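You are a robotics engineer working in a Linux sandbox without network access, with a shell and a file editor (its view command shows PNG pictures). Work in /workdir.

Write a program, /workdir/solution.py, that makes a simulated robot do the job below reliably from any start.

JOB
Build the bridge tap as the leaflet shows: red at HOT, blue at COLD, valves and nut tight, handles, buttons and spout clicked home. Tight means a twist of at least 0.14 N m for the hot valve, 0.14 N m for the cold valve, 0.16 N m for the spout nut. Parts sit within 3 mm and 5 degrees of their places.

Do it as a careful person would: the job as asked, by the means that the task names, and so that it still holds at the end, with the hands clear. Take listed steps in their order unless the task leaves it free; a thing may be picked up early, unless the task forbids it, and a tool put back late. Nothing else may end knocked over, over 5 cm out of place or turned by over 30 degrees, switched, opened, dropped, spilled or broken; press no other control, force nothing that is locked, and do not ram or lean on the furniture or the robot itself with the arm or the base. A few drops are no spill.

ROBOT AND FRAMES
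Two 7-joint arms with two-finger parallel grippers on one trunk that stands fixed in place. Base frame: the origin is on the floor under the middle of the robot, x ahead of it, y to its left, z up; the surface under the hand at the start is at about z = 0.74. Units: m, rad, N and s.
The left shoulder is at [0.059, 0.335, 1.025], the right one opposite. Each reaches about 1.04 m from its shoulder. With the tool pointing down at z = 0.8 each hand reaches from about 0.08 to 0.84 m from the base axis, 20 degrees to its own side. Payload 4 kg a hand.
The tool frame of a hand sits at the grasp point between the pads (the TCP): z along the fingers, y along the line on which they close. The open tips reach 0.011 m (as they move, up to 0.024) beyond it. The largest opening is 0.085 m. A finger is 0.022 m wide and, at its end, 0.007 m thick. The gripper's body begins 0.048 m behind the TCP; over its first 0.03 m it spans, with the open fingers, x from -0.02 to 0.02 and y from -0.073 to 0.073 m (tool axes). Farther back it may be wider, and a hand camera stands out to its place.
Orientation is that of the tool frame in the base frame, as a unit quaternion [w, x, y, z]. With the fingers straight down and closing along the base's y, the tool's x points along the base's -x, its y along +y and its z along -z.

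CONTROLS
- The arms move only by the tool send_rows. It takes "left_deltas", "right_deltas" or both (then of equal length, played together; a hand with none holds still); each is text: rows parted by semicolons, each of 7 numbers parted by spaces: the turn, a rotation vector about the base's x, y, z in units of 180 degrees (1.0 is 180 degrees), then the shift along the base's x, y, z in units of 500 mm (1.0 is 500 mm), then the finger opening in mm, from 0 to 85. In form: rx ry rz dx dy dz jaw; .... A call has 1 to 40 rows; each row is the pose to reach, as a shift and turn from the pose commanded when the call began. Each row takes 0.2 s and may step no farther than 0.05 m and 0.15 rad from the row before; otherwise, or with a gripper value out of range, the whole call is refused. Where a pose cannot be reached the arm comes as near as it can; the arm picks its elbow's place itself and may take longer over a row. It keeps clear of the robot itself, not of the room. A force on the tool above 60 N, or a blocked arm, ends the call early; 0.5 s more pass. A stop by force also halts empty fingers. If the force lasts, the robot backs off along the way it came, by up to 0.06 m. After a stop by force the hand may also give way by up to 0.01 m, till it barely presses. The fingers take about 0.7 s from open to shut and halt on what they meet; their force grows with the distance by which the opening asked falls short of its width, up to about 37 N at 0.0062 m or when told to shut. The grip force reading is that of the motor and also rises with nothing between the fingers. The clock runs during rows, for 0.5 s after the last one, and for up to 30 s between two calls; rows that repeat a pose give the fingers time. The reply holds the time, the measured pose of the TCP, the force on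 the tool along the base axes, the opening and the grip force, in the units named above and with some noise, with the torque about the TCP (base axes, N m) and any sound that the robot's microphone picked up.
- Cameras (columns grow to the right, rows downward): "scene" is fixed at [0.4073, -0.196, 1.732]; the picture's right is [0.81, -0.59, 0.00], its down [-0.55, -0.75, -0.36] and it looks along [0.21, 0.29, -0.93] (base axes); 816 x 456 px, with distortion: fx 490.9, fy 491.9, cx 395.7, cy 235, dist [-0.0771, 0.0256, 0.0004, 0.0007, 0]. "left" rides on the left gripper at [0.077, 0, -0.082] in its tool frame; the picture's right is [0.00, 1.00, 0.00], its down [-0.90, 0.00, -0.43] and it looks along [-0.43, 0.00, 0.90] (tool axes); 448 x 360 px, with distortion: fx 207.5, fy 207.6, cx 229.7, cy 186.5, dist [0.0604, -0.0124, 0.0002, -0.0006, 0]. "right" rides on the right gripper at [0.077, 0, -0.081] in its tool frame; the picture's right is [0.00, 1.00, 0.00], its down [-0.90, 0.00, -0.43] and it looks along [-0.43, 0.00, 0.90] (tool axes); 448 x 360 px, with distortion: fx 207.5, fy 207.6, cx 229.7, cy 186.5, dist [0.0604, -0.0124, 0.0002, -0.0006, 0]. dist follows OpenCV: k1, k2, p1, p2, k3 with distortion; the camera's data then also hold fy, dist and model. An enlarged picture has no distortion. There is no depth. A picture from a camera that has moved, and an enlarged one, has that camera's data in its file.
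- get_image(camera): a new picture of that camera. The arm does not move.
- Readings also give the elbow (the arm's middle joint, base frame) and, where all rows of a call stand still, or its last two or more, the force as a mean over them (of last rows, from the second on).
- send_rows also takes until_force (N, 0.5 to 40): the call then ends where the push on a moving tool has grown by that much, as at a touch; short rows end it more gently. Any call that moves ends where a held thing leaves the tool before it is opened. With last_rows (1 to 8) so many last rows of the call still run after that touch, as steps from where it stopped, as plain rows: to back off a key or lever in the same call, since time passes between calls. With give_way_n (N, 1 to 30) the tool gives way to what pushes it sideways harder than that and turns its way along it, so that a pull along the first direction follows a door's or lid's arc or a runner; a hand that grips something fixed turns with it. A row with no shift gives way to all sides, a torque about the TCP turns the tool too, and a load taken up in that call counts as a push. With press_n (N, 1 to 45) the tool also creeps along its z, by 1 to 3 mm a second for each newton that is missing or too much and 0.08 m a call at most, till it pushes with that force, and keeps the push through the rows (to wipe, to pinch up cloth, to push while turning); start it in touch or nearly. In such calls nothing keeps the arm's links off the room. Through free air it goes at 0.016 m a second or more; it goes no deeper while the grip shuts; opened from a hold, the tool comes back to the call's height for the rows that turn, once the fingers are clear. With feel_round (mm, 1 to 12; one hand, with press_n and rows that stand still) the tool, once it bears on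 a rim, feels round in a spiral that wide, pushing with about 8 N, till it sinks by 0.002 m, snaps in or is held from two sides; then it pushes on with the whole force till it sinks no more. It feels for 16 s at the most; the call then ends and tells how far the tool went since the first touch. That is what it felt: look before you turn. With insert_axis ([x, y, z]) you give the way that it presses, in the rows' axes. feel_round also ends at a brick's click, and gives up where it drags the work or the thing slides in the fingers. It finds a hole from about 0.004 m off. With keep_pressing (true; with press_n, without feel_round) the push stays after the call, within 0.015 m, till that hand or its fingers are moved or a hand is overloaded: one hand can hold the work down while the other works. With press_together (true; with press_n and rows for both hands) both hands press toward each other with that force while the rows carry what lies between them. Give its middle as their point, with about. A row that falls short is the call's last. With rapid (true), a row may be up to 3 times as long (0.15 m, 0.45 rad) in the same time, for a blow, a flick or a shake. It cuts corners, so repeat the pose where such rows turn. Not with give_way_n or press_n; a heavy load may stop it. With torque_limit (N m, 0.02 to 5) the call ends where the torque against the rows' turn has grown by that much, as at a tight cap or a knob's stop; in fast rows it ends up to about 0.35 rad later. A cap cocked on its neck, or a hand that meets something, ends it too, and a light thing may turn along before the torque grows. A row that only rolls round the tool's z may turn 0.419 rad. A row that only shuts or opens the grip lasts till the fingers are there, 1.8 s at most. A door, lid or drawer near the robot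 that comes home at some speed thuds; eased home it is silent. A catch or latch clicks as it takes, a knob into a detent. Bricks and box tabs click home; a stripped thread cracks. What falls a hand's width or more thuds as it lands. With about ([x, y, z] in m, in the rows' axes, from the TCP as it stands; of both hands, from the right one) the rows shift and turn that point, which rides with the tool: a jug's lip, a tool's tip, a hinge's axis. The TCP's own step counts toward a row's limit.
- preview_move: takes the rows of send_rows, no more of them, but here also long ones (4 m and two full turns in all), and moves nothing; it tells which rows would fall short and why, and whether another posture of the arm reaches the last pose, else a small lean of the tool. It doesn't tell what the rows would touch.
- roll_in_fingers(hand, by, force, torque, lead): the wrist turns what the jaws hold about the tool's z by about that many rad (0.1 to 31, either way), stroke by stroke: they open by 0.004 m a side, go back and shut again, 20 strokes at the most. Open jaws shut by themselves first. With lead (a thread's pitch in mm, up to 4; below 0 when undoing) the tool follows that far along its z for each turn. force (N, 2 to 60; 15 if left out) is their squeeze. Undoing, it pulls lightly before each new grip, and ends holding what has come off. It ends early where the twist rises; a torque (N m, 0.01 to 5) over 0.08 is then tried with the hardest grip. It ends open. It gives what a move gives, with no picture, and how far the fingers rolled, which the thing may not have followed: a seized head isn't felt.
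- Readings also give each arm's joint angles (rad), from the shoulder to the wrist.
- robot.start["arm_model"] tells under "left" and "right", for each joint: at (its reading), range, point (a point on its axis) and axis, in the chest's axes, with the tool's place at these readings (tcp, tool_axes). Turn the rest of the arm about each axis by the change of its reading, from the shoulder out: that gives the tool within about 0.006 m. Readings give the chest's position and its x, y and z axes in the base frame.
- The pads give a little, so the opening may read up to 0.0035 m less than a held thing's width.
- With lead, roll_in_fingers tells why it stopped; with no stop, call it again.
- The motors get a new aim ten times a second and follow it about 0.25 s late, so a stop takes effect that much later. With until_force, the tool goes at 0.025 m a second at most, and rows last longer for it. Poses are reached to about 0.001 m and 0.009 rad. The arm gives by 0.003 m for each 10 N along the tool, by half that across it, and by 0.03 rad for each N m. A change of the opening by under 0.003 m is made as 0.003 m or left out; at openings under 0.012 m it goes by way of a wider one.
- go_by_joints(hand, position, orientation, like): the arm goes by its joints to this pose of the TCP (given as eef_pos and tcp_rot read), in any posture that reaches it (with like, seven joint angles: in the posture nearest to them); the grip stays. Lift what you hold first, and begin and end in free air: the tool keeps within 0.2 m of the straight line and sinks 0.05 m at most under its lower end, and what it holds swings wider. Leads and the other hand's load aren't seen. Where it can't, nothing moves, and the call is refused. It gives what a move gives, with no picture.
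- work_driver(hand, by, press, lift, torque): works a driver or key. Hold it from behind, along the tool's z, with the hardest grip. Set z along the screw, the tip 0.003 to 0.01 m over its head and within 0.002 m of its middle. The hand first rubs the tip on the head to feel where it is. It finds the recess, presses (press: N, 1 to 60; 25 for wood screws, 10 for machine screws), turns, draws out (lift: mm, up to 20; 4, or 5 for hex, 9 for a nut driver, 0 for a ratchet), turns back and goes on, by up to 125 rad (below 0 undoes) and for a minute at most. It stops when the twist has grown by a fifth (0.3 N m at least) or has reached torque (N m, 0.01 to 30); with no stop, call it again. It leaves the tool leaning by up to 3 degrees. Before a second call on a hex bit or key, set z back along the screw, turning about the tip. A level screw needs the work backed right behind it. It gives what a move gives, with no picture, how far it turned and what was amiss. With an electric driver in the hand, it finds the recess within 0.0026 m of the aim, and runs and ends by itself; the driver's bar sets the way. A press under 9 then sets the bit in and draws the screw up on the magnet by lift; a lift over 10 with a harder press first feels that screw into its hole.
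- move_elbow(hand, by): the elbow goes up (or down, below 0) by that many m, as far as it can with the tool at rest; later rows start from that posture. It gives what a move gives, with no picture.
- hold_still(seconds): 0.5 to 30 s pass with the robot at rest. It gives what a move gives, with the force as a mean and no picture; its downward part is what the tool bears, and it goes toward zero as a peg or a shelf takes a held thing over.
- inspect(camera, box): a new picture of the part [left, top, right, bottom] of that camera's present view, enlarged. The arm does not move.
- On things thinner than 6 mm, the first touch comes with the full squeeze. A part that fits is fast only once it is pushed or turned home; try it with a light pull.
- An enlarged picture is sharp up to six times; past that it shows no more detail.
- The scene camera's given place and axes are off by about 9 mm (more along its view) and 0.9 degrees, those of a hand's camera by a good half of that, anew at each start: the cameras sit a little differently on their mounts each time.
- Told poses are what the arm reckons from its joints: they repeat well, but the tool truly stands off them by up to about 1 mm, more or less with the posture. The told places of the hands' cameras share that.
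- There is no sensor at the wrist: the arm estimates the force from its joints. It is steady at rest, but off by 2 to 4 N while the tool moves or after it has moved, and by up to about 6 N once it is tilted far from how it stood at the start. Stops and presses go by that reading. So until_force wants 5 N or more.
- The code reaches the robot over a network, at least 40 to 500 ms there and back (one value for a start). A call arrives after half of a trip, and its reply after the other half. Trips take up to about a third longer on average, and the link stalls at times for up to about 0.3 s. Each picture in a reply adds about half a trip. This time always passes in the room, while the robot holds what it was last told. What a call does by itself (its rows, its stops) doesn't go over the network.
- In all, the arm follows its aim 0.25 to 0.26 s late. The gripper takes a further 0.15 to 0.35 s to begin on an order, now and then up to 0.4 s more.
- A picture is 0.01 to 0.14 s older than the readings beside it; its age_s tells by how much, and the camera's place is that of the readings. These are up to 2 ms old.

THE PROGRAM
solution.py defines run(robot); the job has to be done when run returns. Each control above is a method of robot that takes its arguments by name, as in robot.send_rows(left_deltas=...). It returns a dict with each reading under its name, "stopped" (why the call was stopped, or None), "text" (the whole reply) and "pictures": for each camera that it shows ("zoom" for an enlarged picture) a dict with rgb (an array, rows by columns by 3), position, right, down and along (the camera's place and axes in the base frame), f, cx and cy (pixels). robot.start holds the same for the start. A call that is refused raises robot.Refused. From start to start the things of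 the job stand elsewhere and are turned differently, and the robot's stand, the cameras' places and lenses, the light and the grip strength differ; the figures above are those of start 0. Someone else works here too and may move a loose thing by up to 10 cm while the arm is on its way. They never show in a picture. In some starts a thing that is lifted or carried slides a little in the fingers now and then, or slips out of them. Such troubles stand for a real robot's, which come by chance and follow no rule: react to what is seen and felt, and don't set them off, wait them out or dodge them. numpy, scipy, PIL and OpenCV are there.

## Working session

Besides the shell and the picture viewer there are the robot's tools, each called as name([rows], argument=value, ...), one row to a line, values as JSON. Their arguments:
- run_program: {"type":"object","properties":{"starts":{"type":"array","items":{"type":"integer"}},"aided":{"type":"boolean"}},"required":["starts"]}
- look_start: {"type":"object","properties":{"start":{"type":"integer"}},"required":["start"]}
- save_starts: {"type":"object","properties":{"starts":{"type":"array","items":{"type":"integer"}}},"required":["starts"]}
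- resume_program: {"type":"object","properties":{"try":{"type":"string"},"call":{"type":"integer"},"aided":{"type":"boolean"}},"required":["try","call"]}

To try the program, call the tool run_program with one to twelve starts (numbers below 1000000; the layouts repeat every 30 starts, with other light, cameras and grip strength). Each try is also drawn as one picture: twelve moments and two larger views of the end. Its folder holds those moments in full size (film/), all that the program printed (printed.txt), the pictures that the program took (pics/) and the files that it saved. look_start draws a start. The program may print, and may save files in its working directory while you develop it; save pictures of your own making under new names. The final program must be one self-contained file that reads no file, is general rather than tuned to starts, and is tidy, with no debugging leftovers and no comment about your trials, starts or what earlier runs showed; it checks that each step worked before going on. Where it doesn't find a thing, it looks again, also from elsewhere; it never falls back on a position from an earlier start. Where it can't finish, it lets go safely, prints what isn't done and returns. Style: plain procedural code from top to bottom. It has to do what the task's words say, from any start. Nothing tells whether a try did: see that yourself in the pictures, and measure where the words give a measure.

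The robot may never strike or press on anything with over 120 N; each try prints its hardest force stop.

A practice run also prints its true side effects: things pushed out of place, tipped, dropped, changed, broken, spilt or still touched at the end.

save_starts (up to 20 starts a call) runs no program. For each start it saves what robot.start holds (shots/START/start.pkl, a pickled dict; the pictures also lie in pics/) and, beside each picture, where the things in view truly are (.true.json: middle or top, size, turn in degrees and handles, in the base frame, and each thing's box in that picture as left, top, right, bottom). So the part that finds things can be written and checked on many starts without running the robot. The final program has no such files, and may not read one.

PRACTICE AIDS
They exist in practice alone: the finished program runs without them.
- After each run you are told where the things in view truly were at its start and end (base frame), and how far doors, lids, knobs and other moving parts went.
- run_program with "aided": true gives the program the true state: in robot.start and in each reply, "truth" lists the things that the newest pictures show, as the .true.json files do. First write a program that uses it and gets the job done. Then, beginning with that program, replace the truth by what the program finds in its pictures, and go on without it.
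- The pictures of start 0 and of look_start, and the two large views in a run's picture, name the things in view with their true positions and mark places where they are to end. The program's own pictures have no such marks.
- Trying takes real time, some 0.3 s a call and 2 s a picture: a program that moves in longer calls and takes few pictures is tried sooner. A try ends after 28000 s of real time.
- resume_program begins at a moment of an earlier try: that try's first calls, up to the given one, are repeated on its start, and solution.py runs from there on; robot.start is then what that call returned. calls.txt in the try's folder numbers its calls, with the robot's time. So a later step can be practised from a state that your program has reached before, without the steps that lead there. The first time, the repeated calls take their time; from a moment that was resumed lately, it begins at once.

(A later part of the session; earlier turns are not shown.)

View /workdir/pics/a.png

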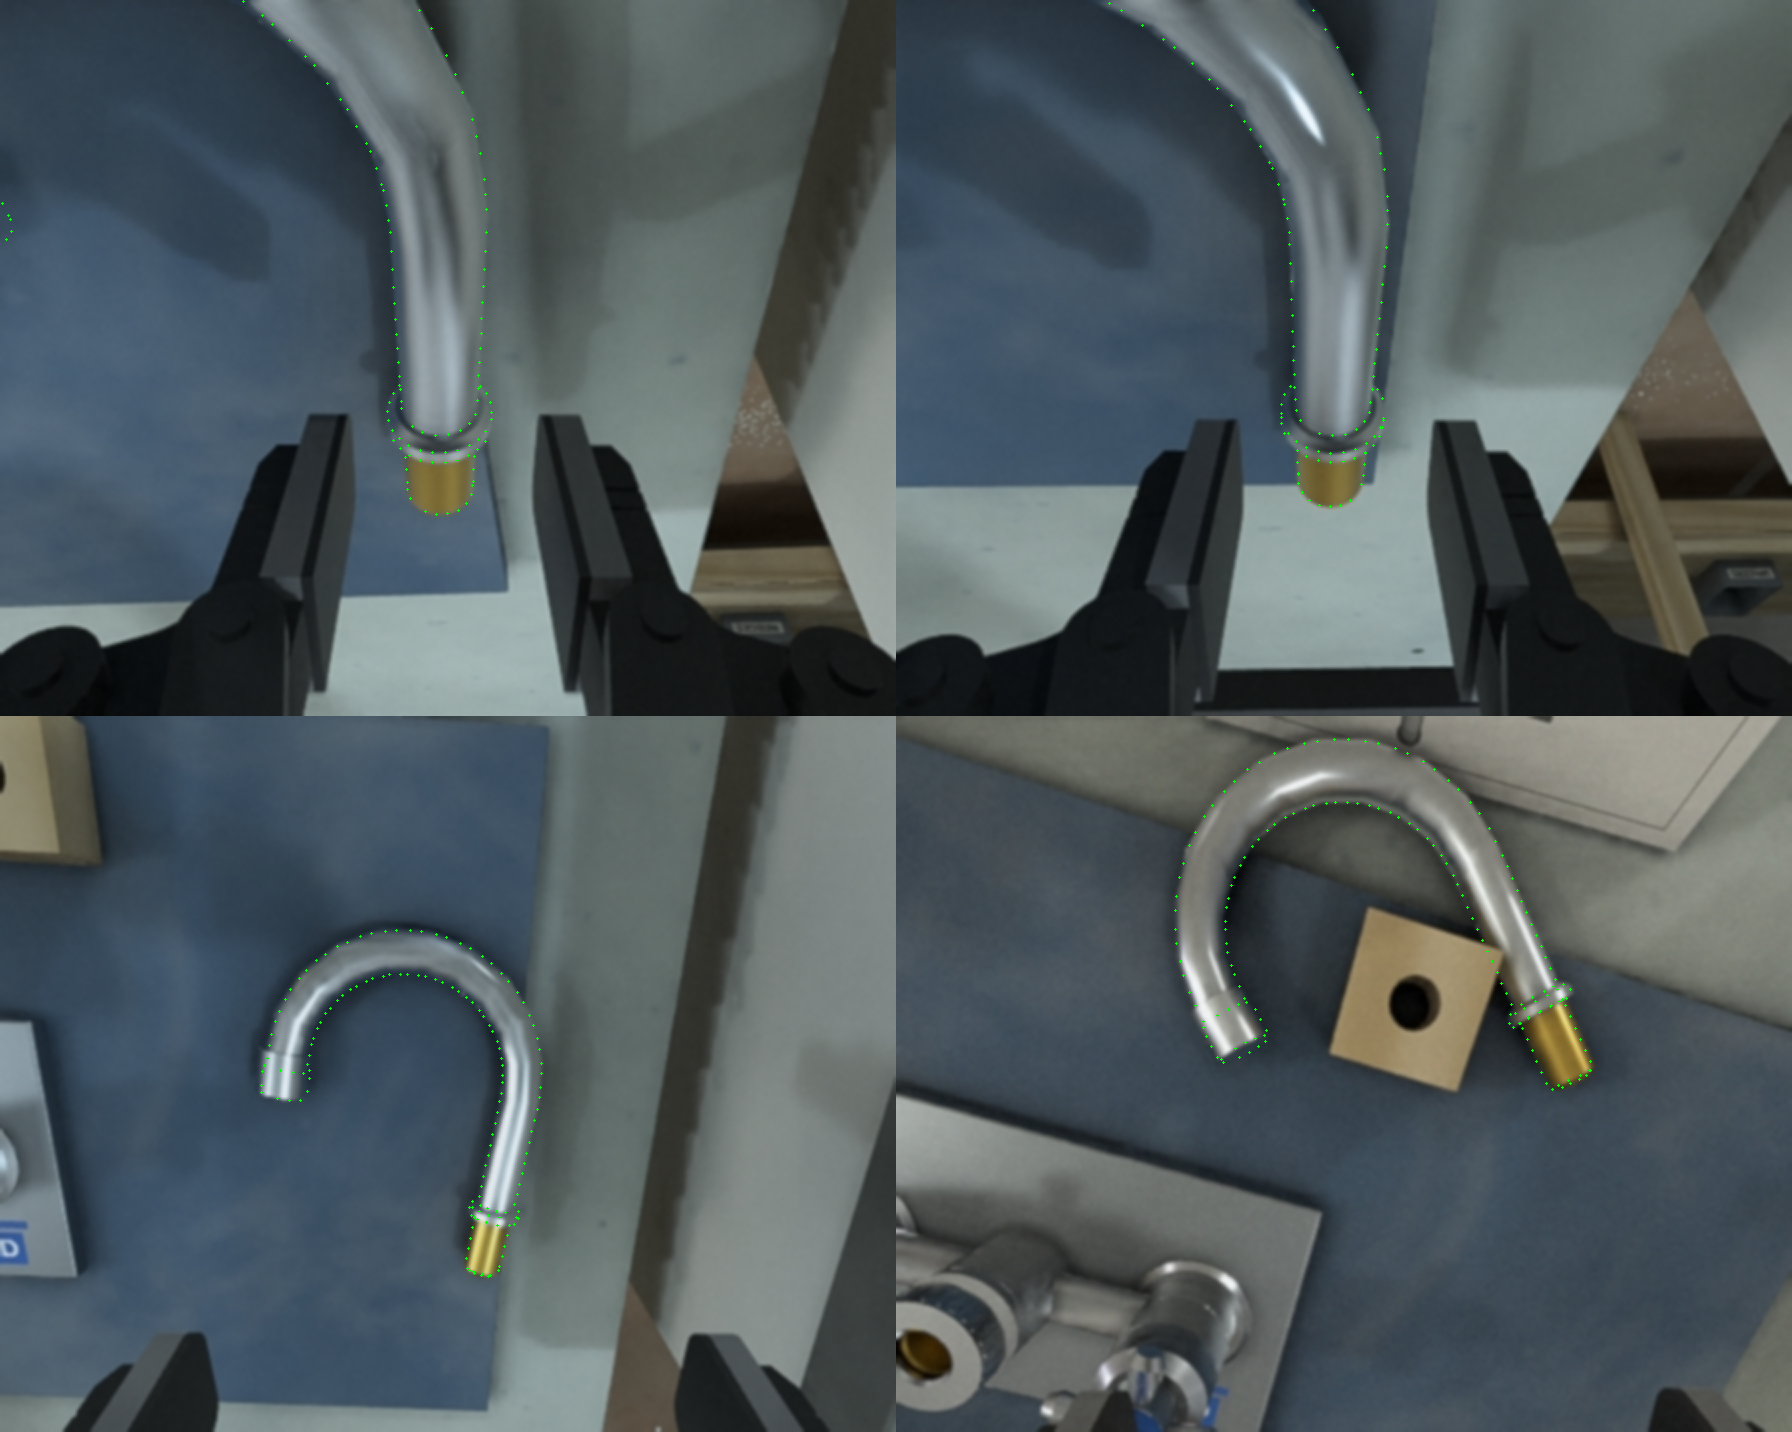

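```bash
cd /workdir && wc -l dev/p*.py dev/hooks.py && cat dev/p0_head.py
```

```text
  157 dev/p0_head.py
  279 dev/p1_vision.py
  218 dev/p2_motion.py
   76 dev/p3_tap.py
  231 dev/p4_plan.py
  244 dev/p5_survey.py
  203 dev/p6_steps.py
   95 dev/p7_fast.py
   61 dev/p8_run.py
  124 dev/hooks.py
 1688 total
"""Build the bridge tap as its leaflet shows."""

import itertools

import cv2
import numpy as np
from scipy.optimize import least_squares
from scipy.spatial.transform import Rotation

MM = 0.001
UP = np.array([0.0, 0.0, 1.0])
GRAIN = 0.25 * MM


# ---------------------------------------------------------------- poses

def first(items):
    return items[0]


def unit(v):
    return v / np.maximum(np.linalg.norm(v, axis=-1, keepdims=True), 1e-12)


def turn(vector):
    return Rotation.from_rotvec(vector).as_matrix()


def rotation_vector(matrix):
    return Rotation.from_matrix(matrix).as_rotvec()


def orthonormal(matrix):
    u, _, v = np.linalg.svd(matrix)
    return u @ v


def frame(position=(0, 0, 0), axes=np.eye(3)):
    pose = np.eye(4)
    pose[:3, :3], pose[:3, 3] = axes, position
    return pose


def place(pose, points):
    return np.asarray(points) @ pose[:3, :3].T + pose[:3, 3]


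def local(pose, points):
    return (np.asarray(points) - pose[:3, 3]) @ pose[:3, :3]


def shifted(pose, shift):
    return frame(pose[:3, 3] + shift, pose[:3, :3])


def turned(pose, vector, about):
    rotation = turn(vector)
    return frame(about + rotation @ (pose[:3, 3] - about), rotation @ pose[:3, :3])


def swing(a, b):
    """The smallest turn that takes direction a to direction b."""
    cross = np.cross(a, b)
    return unit(cross) * np.arctan2(np.linalg.norm(cross), np.dot(a, b))


def bearing(v):
    return float(np.arctan2(v[1], v[0]))


def wrap(angle, period=2 * np.pi):
    return (angle + period / 2) % period - period / 2


# ---------------------------------------------------------------- the parts' shapes

def lathe(section, at=(0, 0, 0), axis=UP, rims=True, walls=True):
    """A solid of revolution from its section [(radius, height), ...] in mm, listed anticlockwise."""
    section = np.array(section, float) * MM
    middle = (section[:, 1].min() + section[:, 1].max()) / 2
    mask = np.zeros(np.ceil(section.max(0) / GRAIN).astype(int)[::-1] + 4, np.uint8)
    cv2.fillPoly(mask, [(section / GRAIN + [0.01, 1.01]).astype(np.int32)], 1)
    mask = cv2.erode(mask, np.ones((3, 3), np.uint8)) > 0
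    return {"frame": frame(np.array(at) * MM, turn(swing(UP, unit(np.array(axis, float))))), "mask": mask,
            "rims": [p for p in section if p[0] > 0 and rims], "section": section,
            "ball": (middle * UP, np.linalg.norm(section - [0, middle], axis=1).max()),
            "walls": [(p, q) for p, q in zip(section, section[1:]) if q[1] > p[1] and p[0] > 0 and walls]}


def rod(radius, start, end, **kind):
    length = np.linalg.norm(np.subtract(end, start))
    return lathe([(0, 0), (radius, 0), (radius, length), (0, length)], start, np.subtract(end, start), **kind)


def moved(shape, pose):
    return [dict(solid, frame=pose @ solid["frame"]) for solid in shape]


def middle_of(shape):
    """The point of a shape that its best edges lie around: the top of its first solid."""
    return place(shape[0]["frame"], [0, 0, shape[0]["section"][:, 1].max()])


def fingertip(opening):
    """How far the fingertips reach beyond the TCP."""
    return float(np.interp(opening, [0, 0.012, 0.023, 0.042, 0.06, 0.085], [0.0233, 0.0242, 0.0241, 0.0224, 0.019, 0.011]))


def finger_boxes(opening):
    """The pads and links of both fingers as boxes in the tool's axes."""
    inner, tip = opening / 2, fingertip(opening)
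    boxes = [np.array([[-0.0115, inner, tip - 0.04], [0.0115, inner + 0.008, tip]]),
             np.array([[-0.009, inner + 0.007, tip - 0.04], [0.009, inner + 0.016, tip - 0.008]]),
             np.array([[-0.02, inner + 0.002, tip - 0.075], [0.02, inner + 0.03, tip - 0.037]])]
    return boxes + [np.sort(box * [1, -1, 1], axis=0) for box in boxes]


def circle(radius, height, count):
    angles = np.linspace(0, 2 * np.pi, count, endpoint=False)
    return np.c_[radius * np.cos(angles), radius * np.sin(angles), np.full(count, height)]


def skin(shape, spacing=6 * MM):
    """Points spread over a shape's surface."""
    return np.vstack([place(solid["frame"], circle(r, h, int(1 + 2 * np.pi * r / spacing)))
                      for solid in shape for p, q in zip(solid["section"], np.roll(solid["section"], -1, 0))
                      for r, h in np.linspace(p, q, int(1 + np.linalg.norm(q - p) / spacing), endpoint=False)])


ARCH = [(55 - 55 * np.cos(a), 0, 89 + 55 * np.sin(a)) for a in np.linspace(0, np.pi, 13)]
SPOKE = [(0, 0), (3.4, 0), (5.4, 4), (3.5, 18.5), (0, 18.5)]
# The first two solids of each shape are round about its upright axis, and show even when it is in its holder.
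SHAPES = {
    "valve": [lathe([(0, 34.8), (10.4, 34.8), (10.4, 38), (0, 38)]),
              lathe([(0, 38), (4, 38), (4, 59), (3, 60), (0, 60)]),
              lathe([(0, 0), (7.8, 0), (9.7, 2.1), (9.9, 5.4), (10, 19.4), (0, 19.4)]),
              rod(13, (0, 0, 19.4), (0, 0, 34.8), rims=False, walls=False)],
    "shroud": [lathe([(16, 0), (20.5, 0), (20.5, 18.8), (15, 24), (4.5, 24), (4.5, 18), (14.4, 18.9), (14.4, 1.4)])],
    "ring": [lathe([(16.4, 0), (21, 0), (21, 8), (16.4, 8), (15.3, 6.9), (15.3, 1.1)])],
    "nut": [lathe([(16.3, 0), (20.5, 0), (20.5, 16), (10.95, 16), (9.45, 14.5), (9.45, 12.2), (16.3, 12.2)])],
    "handle": [lathe([(5.35, 18.2), (12, 18.2), (12, 26), (6.35, 26), (5.35, 25)]),
               lathe([(4.3, 0), (12, 0), (12, 18.2), (4.3, 18.2)])]
              + [lathe(SPOKE, (29 * x, 29 * y, 11.7), (-x, -y, 0)) for x, y in ((1, 0), (0, 1), (-1, 0), (0, -1))],
    "button": [lathe([(0, 0), (4.8, 0), (4.8, 6), (11, 6), (11, 14), (9, 16), (0, 16)])],
    "spout": [lathe([(0, 30), (12.5, 30), (12.5, 33.6), (9, 35.2), (0, 35.2)]),
              rod(9, (0, 0, 35.2), ARCH[0], rims=False),
              rod(8.3, (0, 0, 0), (0, 0, 30)),
              rod(10.6, (110, 0, 70), (110, 0, 89))]
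             + [rod(9, a, b, rims=False) for a, b in zip(ARCH, ARCH[1:])],
    "column": [lathe([(9.6, 37), (21, 37), (21, 62), (11.7, 62), (9.6, 60.8)])],
    "boss": [lathe([(8.7, 66), (15, 66), (15, 83), (10.4, 83), (8.7, 82)]),
             rod(21, (0, 0, 60), (0, 0, 66))],
}
SKINS = {kind: skin(shape) for kind, shape in SHAPES.items()}
CENTRES = {kind: (points.min(0) + points.max(0)) / 2 for kind, points in SKINS.items()}
SIZES = {kind: np.linalg.norm(points - CENTRES[kind], axis=1).max() for kind, points in SKINS.items()}
```

```bash
cd /workdir && cat dev/p1_vision.py
```

```text
# ---------------------------------------------------------------- seeing

LEVEL = [0.01, 0.01, 1e-5, 1e-5, 1e-5, 0.1]
FREE = [0.005, 0.005, 0.005, 0.05, 0.05, 0.1]
LOOSE = [0.01, 0.01, 0.01, 0.2, 0.2, 0.2]
GOOD_FIT = 0.5
SURE_FIT = 0.72
HOP = np.array([0.002, 0.002, 0.002, 0.035, 0.035, 0.035])


def camera_pose(picture):
    return frame(picture["position"], orthonormal(np.array([picture[k] for k in ("right", "down", "along")], float).T))


def make_view(picture, told, mount, fingers):
    """An enlarged picture with its camera's told pose, the mount's error, and the tool's pose and opening."""
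    rgb = cv2.GaussianBlur(picture["rgb"].astype(np.float32), (0, 0), 0.8)
    view = {"told": told, "f": picture["f"], "middle": np.array([picture["cx"], picture["cy"]]),
            "rgb": rgb, "image": np.sqrt(rgb + 8), "fingers": fingers}
    remount(view, mount)
    return view


def shrunk(view, scale):
    """A coarser copy of a view."""
    image = cv2.resize(view["image"], None, fx=scale, fy=scale, interpolation=cv2.INTER_AREA)
    return {"camera": view["camera"], "f": view["f"] * scale, "middle": (view["middle"] + 0.5) * scale - 0.5,
            "image": image, "fingers": view["fingers"]}


def remount(view, mount):
    view["camera"] = view["told"] @ frame(mount[:3], turn(mount[3:]))


def project(view, points):
    q = local(view["camera"], points)
    return q[..., :2] / np.maximum(q[..., 2:], 1e-3) * view["f"] + view["middle"]


def on_plane(view, pixel, z):
    ray = view["camera"][:3, :3] @ np.append((np.asarray(pixel) - view["middle"]) / view["f"], 1)
    return view["camera"][:3, 3] + ray * (z - view["camera"][2, 3]) / min(ray[2], -0.05)


def in_picture(view, uv, margin=3):
    rows, columns = view["image"].shape[:2]
    return np.all((uv > margin) & (uv < [columns - 1 - margin, rows - 1 - margin]), axis=-1)


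def sample(image, uv):
    uv = uv.astype(np.float32)
    return cv2.remap(image, uv[..., 0], uv[..., 1], cv2.INTER_LINEAR, borderMode=cv2.BORDER_REPLICATE)


def redness(view, points):
    """The usual colour at some points: above zero where they are red, below it where they are blue."""
    rgb = sample(view["rgb"], project(view, points)[None])[0]
    return float(np.median((rgb[:, 0] - rgb[:, 2]) / (rgb.sum(1) + 1)))


def edge_maps(view):
    """For each of twelve directions, how well an edge runs across it near each pixel."""
    if "edges" not in view:
        gx = cv2.Sobel(view["image"], cv2.CV_32F, 1, 0, scale=1 / 8)
        gy = cv2.Sobel(view["image"], cv2.CV_32F, 0, 1, scale=1 / 8)
        a, b, power = (gx * gx - gy * gy).sum(-1), 2 * (gx * gy).sum(-1), (gx * gx + gy * gy).sum(-1)
        strength = power / (power + 0.02)
        maps = []
        for angle in np.arange(12) * np.pi / 12:
            match = np.clip((a * np.cos(2 * angle) + b * np.sin(2 * angle)) / (power + 1e-6), 0, 1)
            maps.append(cv2.GaussianBlur((strength * match ** 3).astype(np.float32), (0, 0), 0.8))
        view["edges"] = np.array(maps) - 0.5 * np.mean(maps, axis=0)
    return view["edges"]


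def solid_lines(solid, eye, spacing):
    """Points and tangents along the rims and limbs of one solid, seen from eye in its own axes."""
    points, tangents = [], []
    for r, h in solid["rims"]:
        rim = circle(r, h, max(12, int(2 * np.pi * r / spacing)))
        along = rim[:, [1, 0, 2]] * [-1 / r, 1 / r, 0]
        seen_length = np.cumsum(np.sqrt(1 - (along * unit(eye - rim)).sum(1) ** 2))
        kept = np.diff(np.round(seen_length), prepend=0) > 0
        points.append(rim[kept])
        tangents.append(along[kept])
    for (r0, h0), (r1, h1) in solid["walls"]:
        cosine = (r0 + (r1 - r0) * (eye[2] - h0) / (h1 - h0)) / max(np.hypot(eye[0], eye[1]), 1e-6)
        if abs(cosine) < 1:
            for a in np.arctan2(eye[1], eye[0]) + np.array([1, -1]) * np.arccos(cosine):
                ends = np.array([[r * np.cos(a), r * np.sin(a), h] for r, h in ((r0, h0), (r1, h1))])
                n = round(np.linalg.norm(np.cross(ends[1] - ends[0], unit(eye - ends[0]))) / spacing)
                points.append(ends[0] + ((np.arange(n) + 0.5) / max(n, 1))[:, None] * (ends[1] - ends[0]))
                tangents.append(np.tile(unit(ends[1] - ends[0]), (n, 1)))
    return points, tangents


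def within(solid, points):
    """Which of some points, in the solid's own axes, lie inside it."""
    r = (np.hypot(points[..., 0], points[..., 1]) / GRAIN).astype(int)
    h = np.floor(points[..., 2] / GRAIN).astype(int) + 1
    rows, columns = solid["mask"].shape
    return solid["mask"][np.clip(h, 0, rows - 1), np.minimum(r, columns - 1)]


def behind_solid(solid, pose, eye, points):
    """Which of some points a solid at a pose hides from an eye."""
    eye, points = local(pose, eye), local(pose, points)
    (centre, radius), rays = solid["ball"], unit(eye - points)
    nearest = ((centre - points) * rays).sum(1)
    half = np.sqrt(np.maximum(radius ** 2 + nearest ** 2 - ((centre - points) ** 2).sum(1), 0))
    hidden = (half > 0) & (nearest + half > MM)
    if hidden.any():
        enter, leave = np.maximum(nearest - half, 0.9 * MM)[hidden, None], (nearest + half)[hidden, None]
        steps = enter * (leave / enter) ** np.linspace(0, 1, 24)
        hidden[hidden] = within(solid, points[hidden, None] + steps[..., None] * rays[hidden, None]).any(1)
    return hidden


def outline(view, shape, pose, others=(), pixels=4):
    """The visible edge points of a shape and their tangents, in the shape's own axes."""
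    eye = local(pose, view["camera"][:3, 3])
    spacing = pixels * np.linalg.norm(eye) / view["f"]
    points, tangents = [], []
    for solid in shape:
        for p, t in zip(*solid_lines(solid, local(solid["frame"], eye), spacing)):
            points.append(place(solid["frame"], p))
            tangents.append(t @ solid["frame"][:3, :3].T)
    points, tangents = np.vstack(points), np.vstack(tangents)
    world = place(pose, points)
    hidden = behind_fingers(view, world)
    for other, other_pose in [(shape, pose), *others]:
        for solid in other:
            hidden |= behind_solid(solid, other_pose @ solid["frame"], view["camera"][:3, 3], world)
    return points[~hidden], tangents[~hidden]


def behind_fingers(view, points):
    tool, opening = view["fingers"]
    eye, q = local(tool, view["camera"][:3, 3]), local(tool, points)
    hidden = np.zeros(len(q), bool)
    for low, high in finger_boxes(opening):
        a, b = (low - eye) / (q - eye + 1e-9), (high - eye) / (q - eye + 1e-9)
        enter = np.minimum(a, b).max(1)
        hidden |= (enter < np.maximum(a, b).min(1)) & (enter < 1)
    return hidden


def image_normals(view, pose, points, tangents):
    uv = project(view, place(pose, points))
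    along = unit(project(view, place(pose, points + 1e-4 * tangents)) - uv)
    return uv, along, along[:, ::-1] * [1, -1]


def shift_scores(view, shape, pose, others, reach):
    """How well an outline lies on the edges of a view, for every shift of up to reach pixels."""
    uv, _, across = image_normals(view, pose, *outline(view, shape, pose, others))
    channels = np.round(np.arctan2(across[:, 1], across[:, 0]) * 12 / np.pi).astype(int) % 12
    maps, size = edge_maps(view), 2 * reach + 1
    total = np.zeros((size, size), np.float32)
    rows, columns = maps[0].shape
    for k, (u, v) in zip(channels, np.round(uv).astype(int) - reach):
        u0, v0, u1, v1 = max(u, 0), max(v, 0), min(u + size, columns), min(v + size, rows)
        if u1 > u0 and v1 > v0:
            total[v0 - v:v1 - v, u0 - u:u1 - u] += maps[k][v0:v1, u0:u1]
    return total / max(len(uv), 40)


def search(view, shape, pose, reach, others=(), level=True):
    """The best score and pose among the shifts of a pose by up to reach pixels."""
    score = shift_scores(view, shape, pose, others, reach)
    v, u = np.unravel_index(score.argmax(), score.shape)
    middle = place(pose, middle_of(shape))
    pixel = project(view, middle) + [u - reach, v - reach]
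    if level:
        spot = on_plane(view, pixel, middle[2])
    else:
        depth = local(view["camera"], middle)[2]
        spot = place(view["camera"], np.append((pixel - view["middle"]) / view["f"], 1) * depth)
    return float(score[v, u]), shifted(pose, spot - middle)


def search_together(views, shape, pose, shifts, pixels):
    """The best score and pose among a table of shifts, which move the outline in each view by its table of pixels."""
    reach = int(np.abs(pixels).max()) + 2
    score = sum(sample(shift_scores(view, shape, pose, (), reach), uv + reach) for view, uv in zip(views, pixels))
    return float(score.max()), shifted(pose, shifts.reshape(-1, 3)[score.argmax()])


def best_of(view, shape, poses, reach, **options):
    """The best score and pose among the shifts of several poses by up to reach metres."""
    depth = local(view["camera"], place(poses[0], middle_of(shape)))[2]
    pixels = min(int(2 + reach * view["f"] / max(depth, 0.05)), 200)
    return max((search(view, shape, pose, pixels, **options) for pose in poses), key=first)


def scan(view, shape, rests, cell=90):
    """For each cell of a view, the best score and pose of a shape that lies there in one of the rest poses."""
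    rows, columns = view["image"].shape[:2]
    found = []
    for pixel in np.mgrid[cell // 2:columns:cell, cell // 2:rows:cell].reshape(2, -1).T:
        middles = [place(rest, middle_of(shape)) for rest in rests]
        poses = [shifted(rest, on_plane(view, pixel, middle[2]) - middle) for rest, middle in zip(rests, middles)]
        found.append(max((search(view, shape, pose, cell // 2) for pose in poses), key=first))
    return sorted(found, key=first, reverse=True)


def nearest_edges(view, uv, along, across, reach):
    """For each pixel, the offset along its normal to the likeliest edge, and whether there is one."""
    s = np.arange(-reach - 1, reach + 1.01, 0.5)
    line = uv[:, None] + s[:, None] * across[:, None]
    profile = sum(sample(view["image"], line + k * along[:, None]) for k in (-1.5, 0, 1.5)) / 3
    slope = np.linalg.norm(profile[:, 2:] - profile[:, :-2], axis=-1)
    before, at, after, s = slope[:, :-2], slope[:, 1:-1], slope[:, 2:], s[2:-2]
    merit = (at >= after) * (at > before) * np.minimum(at, 0.6) * np.exp(-0.5 * (s / (0.6 * reach)) ** 2)
    pick = np.arange(len(uv)), merit.argmax(1)
    a, b, c = before[pick], at[pick], after[pick]
    return s[pick[1]] + 0.25 * (a - c) / np.minimum(a - 2 * b + c, -1e-6), (merit[pick] > 0) & (b > 0.12)


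def edge_equations(view, shape, pose, others, reach):
    """How the edges near an outline ask its pose to change; also the share of it that lies on them, and where."""
    points, tangents = outline(view, shape, pose, others)
    uv, along, across = image_normals(view, pose, points, tangents)
    seen = in_picture(view, uv)
    if seen.sum() < 40:
        return np.zeros((6, 6)), np.zeros(6), 0.0, None
    points, uv, along, across = points[seen], uv[seen], along[seen], across[seen]
    offset, found = nearest_edges(view, uv, along, across, reach)
    world = place(pose, points)
    slope = np.stack([((project(view, world + 1e-5 * d) - uv) * across).sum(1) / 1e-5 for d in np.eye(3)], 1)
    jacobian = np.c_[slope, np.cross(world - place(pose, middle_of(shape)), slope)]
    weighted = jacobian.T * found / (1 + (offset / (0.3 * reach)) ** 2) * 40 / len(uv)
    good = found & (np.abs(offset) < 0.9)
    match = view, points[good], (uv + offset[:, None] * across)[good], across[good]
    return weighted @ jacobian, weighted @ offset, float(good.mean()), match


def fit(views, shape, pose, spread, others=(), prior=None):
    """Refine a pose on the edges in some views; spread says how far it may shift and turn from the prior.

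    Gives the share of the outline that lies on edges, the pose, and the edges matched in each view.
    """
    prior = pose if prior is None else prior
    centre, stiffness = middle_of(shape), np.diag(np.power(spread, -2.0))
    for reach in (6, 4, 3, 2, 2):
        left, right, shares, matches = zip(*(edge_equations(view, shape, pose, others, reach) for view in views))
        middle = place(pose, centre)
        drift = np.r_[place(prior, centre) - middle, rotation_vector(prior[:3, :3] @ pose[:3, :3].T)]
        step = np.linalg.solve(stiffness + sum(left), stiffness @ drift + sum(right))
        pose = shifted(turned(pose, step[3:], middle), step[:3])
    return float(np.mean(shares)), pose, list(matches)


def fit_hard(views, shape, pose, spread, others=(), prior=None):
    """Fit; where that is poor, also by way of coarser copies of the views, and from poses round the best so far."""
    prior = pose if prior is None else prior
    best = fit(views, shape, pose, spread, others, prior)[:2]
    if best[0] < SURE_FIT:
        for scale in (0.25, 0.5):
            pose = fit([shrunk(view, scale) for view in views], shape, pose, spread, others, prior)[1]
        best = max(best, fit(views, shape, pose, spread, others, prior)[:2], key=first)
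    for hop in np.vstack([np.diag(HOP), -np.diag(HOP)] * 2):
        if 0.25 < best[0] < SURE_FIT:
            pose = shifted(turned(best[1], hop[3:], place(best[1], middle_of(shape))), hop[:3])
            best = max(best, fit(views, shape, pose, spread, others, prior)[:2], key=first)
    return best


def measure(views, shape, poses, reach, others=(), effort=fit_hard):
    """The quality and pose of a thing that lies about as in one of the poses, as high and as tilted unless plainly not."""
    pose = best_of(views[-1], shape, poses, reach, others=others)[1]
    level = fit(views, shape, pose, LEVEL, others)[:2]
    free = (effort if level[0] < SURE_FIT else fit)(views, shape, pose, FREE, others)[:2]
    return free if free[0] > level[0] + 0.12 else level


def spun(pose, angles):
    """A pose, turned about its own axis by each of the angles."""
    return [pose @ frame(axes=turn(angle * UP)) for angle in angles]
```

```bash
cd /workdir && cat dev/p2_motion.py dev/p3_tap.py
```

```text
# ---------------------------------------------------------------- moving and looking

HANDS = ("left", "right")
UPPER_ARM, FOREARM, WRIST = 0.42, 0.314, 0.3095
FULL_STRETCH = 0.722
GIVE = 0.7 * MM
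EASY_POSTURE = [-0.3, 0.5, -0.6, 1.4, 0.3, 1.4, -0.3]
STILL = np.zeros(3)
STATE = {}


def act(control, **arguments):
    reply = getattr(STATE["robot"], control)(**arguments)
    STATE["readings"].update(reply)
    STATE["clicked"] |= any(sound in str(reply.get("heard")) for sound in ("snap", "click"))
    return reply


def reading(hand, name):
    return np.array(STATE["readings"][f"{hand}_{name}"])


def tool_pose(hand):
    return frame(reading(hand, "eef_pos"), Rotation.from_quat(np.roll(reading(hand, "tcp_rot"), -1)).as_matrix())


def describe_hand(start, hand):
    """What the program keeps about an arm: its shoulder, its camera, and the pose and opening last asked of it."""
    model, picture = start["arm_model"][hand], start["pictures"][hand]
    chest = frame(start["chest position"], np.array(start["chest axes"]).T)
    tool = frame(start[hand + "_eef_pos"], orthonormal(chest[:3, :3] @ np.array(model["tool_axes"]).T))
    return {"shoulder": place(chest, model["point"][1]), "told mount": np.linalg.inv(tool) @ camera_pose(picture),
            "mount": np.zeros(6), "lens": picture, "aim": tool, "opening": 0.085}


def pointing(azimuth, lean=0.0):
    """Tool axes: fingers down, camera toward the azimuth, tips leaning that way about the closing line."""
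    return turn([0, 0, azimuth]) @ turn([0, -lean, 0]) @ np.diag([1.0, -1.0, -1.0])


def heading(pose):
    return bearing(pose[:3, 1]) + np.pi / 2


def outward(hand, point):
    return bearing(point - STATE[hand]["shoulder"])


def twist(hand, pose):
    """How far the wrist is turned from the middle of its range."""
    return wrap(heading(pose) - outward(hand, pose[:3, 3]))


def backed(pose, distance):
    return shifted(pose, -distance * pose[:3, 2])


def stretch(hand, pose):
    return np.linalg.norm(place(pose, [0, 0, -WRIST]) - STATE[hand]["shoulder"])


def wrist_bend(hand, pose):
    """The angle between the tool and the forearm, with the elbow up."""
    arm, span = place(pose, [0, 0, -WRIST]) - STATE[hand]["shoulder"], stretch(hand, pose)
    droop = np.arccos(np.clip((span ** 2 + FOREARM ** 2 - UPPER_ARM ** 2) / (2 * span * FOREARM), -1, 1))
    return np.arccos(np.clip(turn(droop * unit(np.cross(UP, arm))) @ unit(arm) @ pose[:3, 2], -1, 1))


def within_reach(hand, pose):
    """The pose, drawn toward the shoulder as far as the arm's length asks."""
    arm = place(pose, [0, 0, -WRIST]) - STATE[hand]["shoulder"]
    span = np.sqrt(max(FULL_STRETCH ** 2 - arm[2] ** 2, 0.01))
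    return shifted(pose, -unit(arm * [1, 1, 0]) * max(0, np.hypot(*arm[:2]) - span))


def nearest_hand(point):
    return min(HANDS, key=lambda hand: np.linalg.norm(point - STATE[hand]["shoulder"]) - 0.02 * (hand == STATE["busy"]))


def send(hand, rows, **options):
    """Send rows of (turn, shift, opening), each counted from the hand's aim, and keep track of that aim."""
    arm = STATE[hand]
    text = "; ".join(" ".join(f"{v:.6f}" for v in (*np.divide(spin, np.pi), *np.divide(shift, 0.5), opening / MM))
                     for spin, shift, opening in rows)
    reply = act("send_rows", **{hand + "_deltas": text}, **options)
    spin, shift, arm["opening"] = rows[-1]
    if "press_n" in options:
        arm["aim"] = shifted(tool_pose(hand), -GIVE * max(reading(hand, "force")[2], 0) * UP)
    elif reply["stopped"]:
        arm["aim"] = tool_pose(hand)
    else:
        arm["aim"] = frame(arm["aim"][:3, 3] + shift, turn(spin) @ arm["aim"][:3, :3])
    return reply


def nudge(hand, shift=STILL, rows=1, opening=None, **options):
    opening = STATE[hand]["opening"] if opening is None else opening
    rows = max(rows, int(np.linalg.norm(shift) / 0.04) + 1)
    return send(hand, [(STILL, shift * k / rows, opening) for k in range(1, rows + 1)], **options)


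def route(hand, start, waypoints, step):
    """Poses a row apart through the waypoints, turning the way that keeps the wrist off its limits."""
    poses = []
    for end in waypoints:
        spin = twist(hand, end) - twist(hand, start) + wrap(outward(hand, end[:3, 3]) - outward(hand, start[:3, 3]))
        tip = rotation_vector(turn(-spin * UP) @ end[:3, :3] @ start[:3, :3].T)
        shift = end[:3, 3] - start[:3, 3]
        count = int(np.ceil(max(np.linalg.norm(shift) / step, np.linalg.norm(spin * UP + tip) / 0.14) - 1e-6))
        poses += [frame(start[:3, 3] + t * shift, turn(t * spin * UP) @ turn(t * tip) @ start[:3, :3])
                  for t in np.arange(1, count + 1) / max(count, 1)]
        start = end
    return poses + [start]


def go(hand, *waypoints, opening=None, step=0.04):
    """Move through the waypoints in free air; tells whether the arm got there without being stopped."""
    arm = STATE[hand]
    opening = arm["opening"] if opening is None else opening
    poses = route(hand, arm["aim"], waypoints, step)
    for begin in range(0, len(poses), 21):
        aim = arm["aim"]
        rows = [(rotation_vector(p[:3, :3] @ aim[:3, :3].T), p[:3, 3] - aim[:3, 3], opening) for p in poses[begin:begin + 21]]
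        if send(hand, rows)["stopped"]:
            return False
    # Each landing scatters a little about the aim, so only a large miss is taken at its word.
    shift, spin = miss(hand, arm["aim"])
    trust = 1 if np.linalg.norm(shift) > 1.8 * MM or np.linalg.norm(spin) > 0.015 else 0.35
    arm["aim"] = frame(arm["aim"][:3, 3] + trust * shift, turn(trust * spin) @ arm["aim"][:3, :3])
    return True


def miss(hand, pose):
    """The shift and turn by which the tool stands off a pose."""
    now = tool_pose(hand)
    return now[:3, 3] - pose[:3, 3], rotation_vector(now[:3, :3] @ pose[:3, :3].T)


def go_exactly(hand, *waypoints, within=MM, **options):
    """Move slowly through the waypoints, and once or twice more to the last where the tool lands off it."""
    for _ in range(3):
        if not go(hand, *waypoints, step=0.02, **options):
            return False
        waypoints = waypoints[-1:]
        error = np.linalg.norm(miss(hand, waypoints[0])[0])
        if error < within:
            break
    return error < 3 * MM


def press(hand, force, rows=5):
    """Push straight down with a force until the hand sinks no more or something clicks in."""
    for _ in range(5):
        before = reading(hand, "eef_pos")[2]
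        reply = nudge(hand, rows=rows, press_n=force, insert_axis=[0, 0, -1])
        resting = before - reading(hand, "eef_pos")[2] < 0.4 * MM or reading(hand, "force")[2] > 0.8 * force
        if resting or reply["stopped"] or STATE["clicked"]:
            return
        rows = 5


def unload(hand):
    """Take back the push that a press has left in the arm."""
    depth = miss(hand, STATE[hand]["aim"])[0][2]
    if depth > MM:
        nudge(hand, depth * UP, rows=2)


def look(hand, point, radius):
    """An enlarged view of what lies within a radius of a point."""
    lens, told_mount = STATE[hand]["lens"], STATE[hand]["told mount"]
    q = local(tool_pose(hand) @ told_mount, point)
    ray, size = q[:2] / q[2], np.array(lens["rgb"].shape[1::-1])
    middle = [lens["cx"], lens["cy"]] + lens["f"] * ray * (1 + lens["dist"][0] * min(ray @ ray, 2))
    half = size * np.clip(lens["f"] * radius / q[2] / size[1], 1 / 12, 1 / 2)
    middle = np.clip(middle, half, size - half)
    box = [int(round(v)) for v in (*(middle - half), *(middle + half))]
    picture = act("inspect", camera=hand, box=box)["pictures"]["zoom"]
    tool = frame(reading(hand, "eef_pos"), camera_pose(picture)[:3, :3] @ told_mount[:3, :3].T)
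    return make_view(picture, tool @ told_mount, STATE[hand]["mount"], (tool, float(reading(hand, "grip_width"))))


def viewpoint(hand, point, distance, aside=0.0, lean=0.0, above=0.2):
    """A tool pose from which the camera sees a point at a distance, a little above its picture's middle."""
    axes, mount = pointing(outward(hand, point) + aside, lean), STATE[hand]["told mount"]
    return within_reach(hand, frame(point - axes @ place(mount, distance * unit(np.array([0, -above, 1]))), axes))


def rest_pose(hand):
    return frame(STATE[hand]["shoulder"] * [1, 1.25, 1] + [0.42, 0, -0.02], pointing(0, 0.3))


def unwind(hand):
    """Bring an arm to its rest by its joints, in the posture that leaves them the most room."""
    pose = rest_pose(hand)
    quaternion = np.roll(Rotation.from_matrix(pose[:3, :3]).as_quat(), 1)
    try:
        act("go_by_joints", hand=hand, position=pose[:3, 3].tolist(), orientation=quaternion.tolist(), like=EASY_POSTURE)
        STATE[hand]["aim"] = tool_pose(hand)
    except STATE["robot"].Refused:
        go(hand, pose)


def park(hand):
    if np.linalg.norm(miss(hand, rest_pose(hand))[0]) > 0.03:
        travel(hand, rest_pose(hand), opening=0.085, step=0.048)


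def use(hand):
    """Make room for one hand, and put its wrist the right way round."""
    STATE["busy"] = hand
    park(HANDS[hand == "left"])
    roll, bend = reading(hand, "joint angles")[4:6]
    if abs(roll) > 1.4 or bend < 0.1:
        park(hand)
        unwind(hand)


# ---------------------------------------------------------------- the tap's body and the cameras' mounts

# The tap's axes: the origin lies under the boss, y runs along the bridge, and x points away from the labels.
SPAN = 75 * MM
BOSS_TOP = (0, 0, 83 * MM)
TABLE = 0.74
BODY = SHAPES["boss"] + moved(SHAPES["column"], frame((0, SPAN, 0))) + moved(SHAPES["column"], frame((0, -SPAN, 0)))
BODY_SKIN = np.vstack([skin(BODY + [rod(10.5, (0, -54, 48), (0, 54, 48)), rod(21, (0, 0, 36), (0, 0, 60)),
                                    rod(25, (0, 75, 12), (0, 75, 16)), rod(25, (0, -75, 12), (0, -75, 16))]),
                       np.mgrid[-65:66:10, -120:121:10, 12:13].reshape(3, -1).T * MM])
LABEL = np.mgrid[-57:-38:3, -18:19:3, 12:13].reshape(3, -1).T * MM


def adjust(matches, mount, tap, height_spread):
    """The camera mount and body pose that best explain the edges matched in several views."""
    def body(x):
        return frame(tap[:3, 3] + x[6:9], turn(x[9] * UP) @ tap[:3, :3])

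    def misfit(x):
        errors = [x[:3] / 0.007, x[3:6] / 0.008, [x[8] / height_spread]]
        for view, points, uv, across in matches:
            remount(view, x[:6])
            errors.append(((project(view, place(body(x), points)) - uv) * across).sum(1) * 3 / np.sqrt(len(uv)))
        return np.concatenate(errors)

    x = least_squares(misfit, np.r_[mount, np.zeros(4)], x_scale=MM).x
    return x[:6], body(x)


def measure_body(hand):
    """Look at the bare body from around; gives the matched edges, the camera's mount and the body's pose."""
    tap, mount, views = STATE["tap"], STATE[hand]["mount"], []
    top = place(tap, BOSS_TOP)
    sense = np.sign(twist(hand, tool_pose(hand))) or 1
    for aside, lean, distance, above in ((1.5, 0, 0.21, 0.3), (0.7, 0.2, 0.28, 0.1), (-0.1, 0.6, 0.21, 0.1),
                                         (-1.5, 0, 0.21, 0.3), (-0.4, 0.05, 0.2, 0.2)):
        go(hand, viewpoint(hand, top, distance, sense * aside, lean, above))
        views.append(look(hand, top, 0.09))
    for reach, heights in ((0.035, np.arange(-0.024, 0.025, 0.004)), (0.004, [0]), (0.002, [0])):
        matches = []
        for view in views:
            remount(view, mount)
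            pose = best_of(view, BODY, [shifted(tap, height * UP) for height in heights], reach)[1]
            quality, _, match = fit([view], BODY, pose, FREE)
            matches += match if quality > 0.4 else []
        if len(matches) < 4:
            return None
        mount, tap = adjust(matches, mount, tap, 0.05)
    return matches, mount, tap


def calibrate():
    """Find how both hand cameras really sit, with the body as the gauge."""
    results = {}
    for hand in sorted(HANDS, key=lambda hand: hand != STATE["busy"]):
        use(hand)
        results[hand] = measure_body(hand)
        if not results[hand]:
            return False
        _, STATE[hand]["mount"], STATE["tap"] = results[hand]
    height = np.mean([tap[2, 3] for _, _, tap in results.values()])
    for hand, (matches, mount, tap) in results.items():
        STATE[hand]["mount"], STATE["tap"] = adjust(matches, mount, shifted(tap, (height - tap[2, 3]) * UP), 1e-5)
    return True


def read_labels(view, pose):
    """Turn the tap's axes to its labels and note which column is HOT; tells whether the labels show."""
    colours = {(angle, y): redness(view, place(spun(pose, [angle])[0], LABEL + [0, y, 0]))
               for angle in (0, np.pi) for y in (SPAN, -SPAN)}
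    angle, y = max(colours, key=colours.get)
    STATE["tap"] = spun(pose, [angle])[0]
    STATE["sites"] = {"red": (0, y, 0), "blue": (0, -y, 0), None: (0, 0, 0)}
    return colours[angle, y] - colours[angle, -y] > 0.18
```

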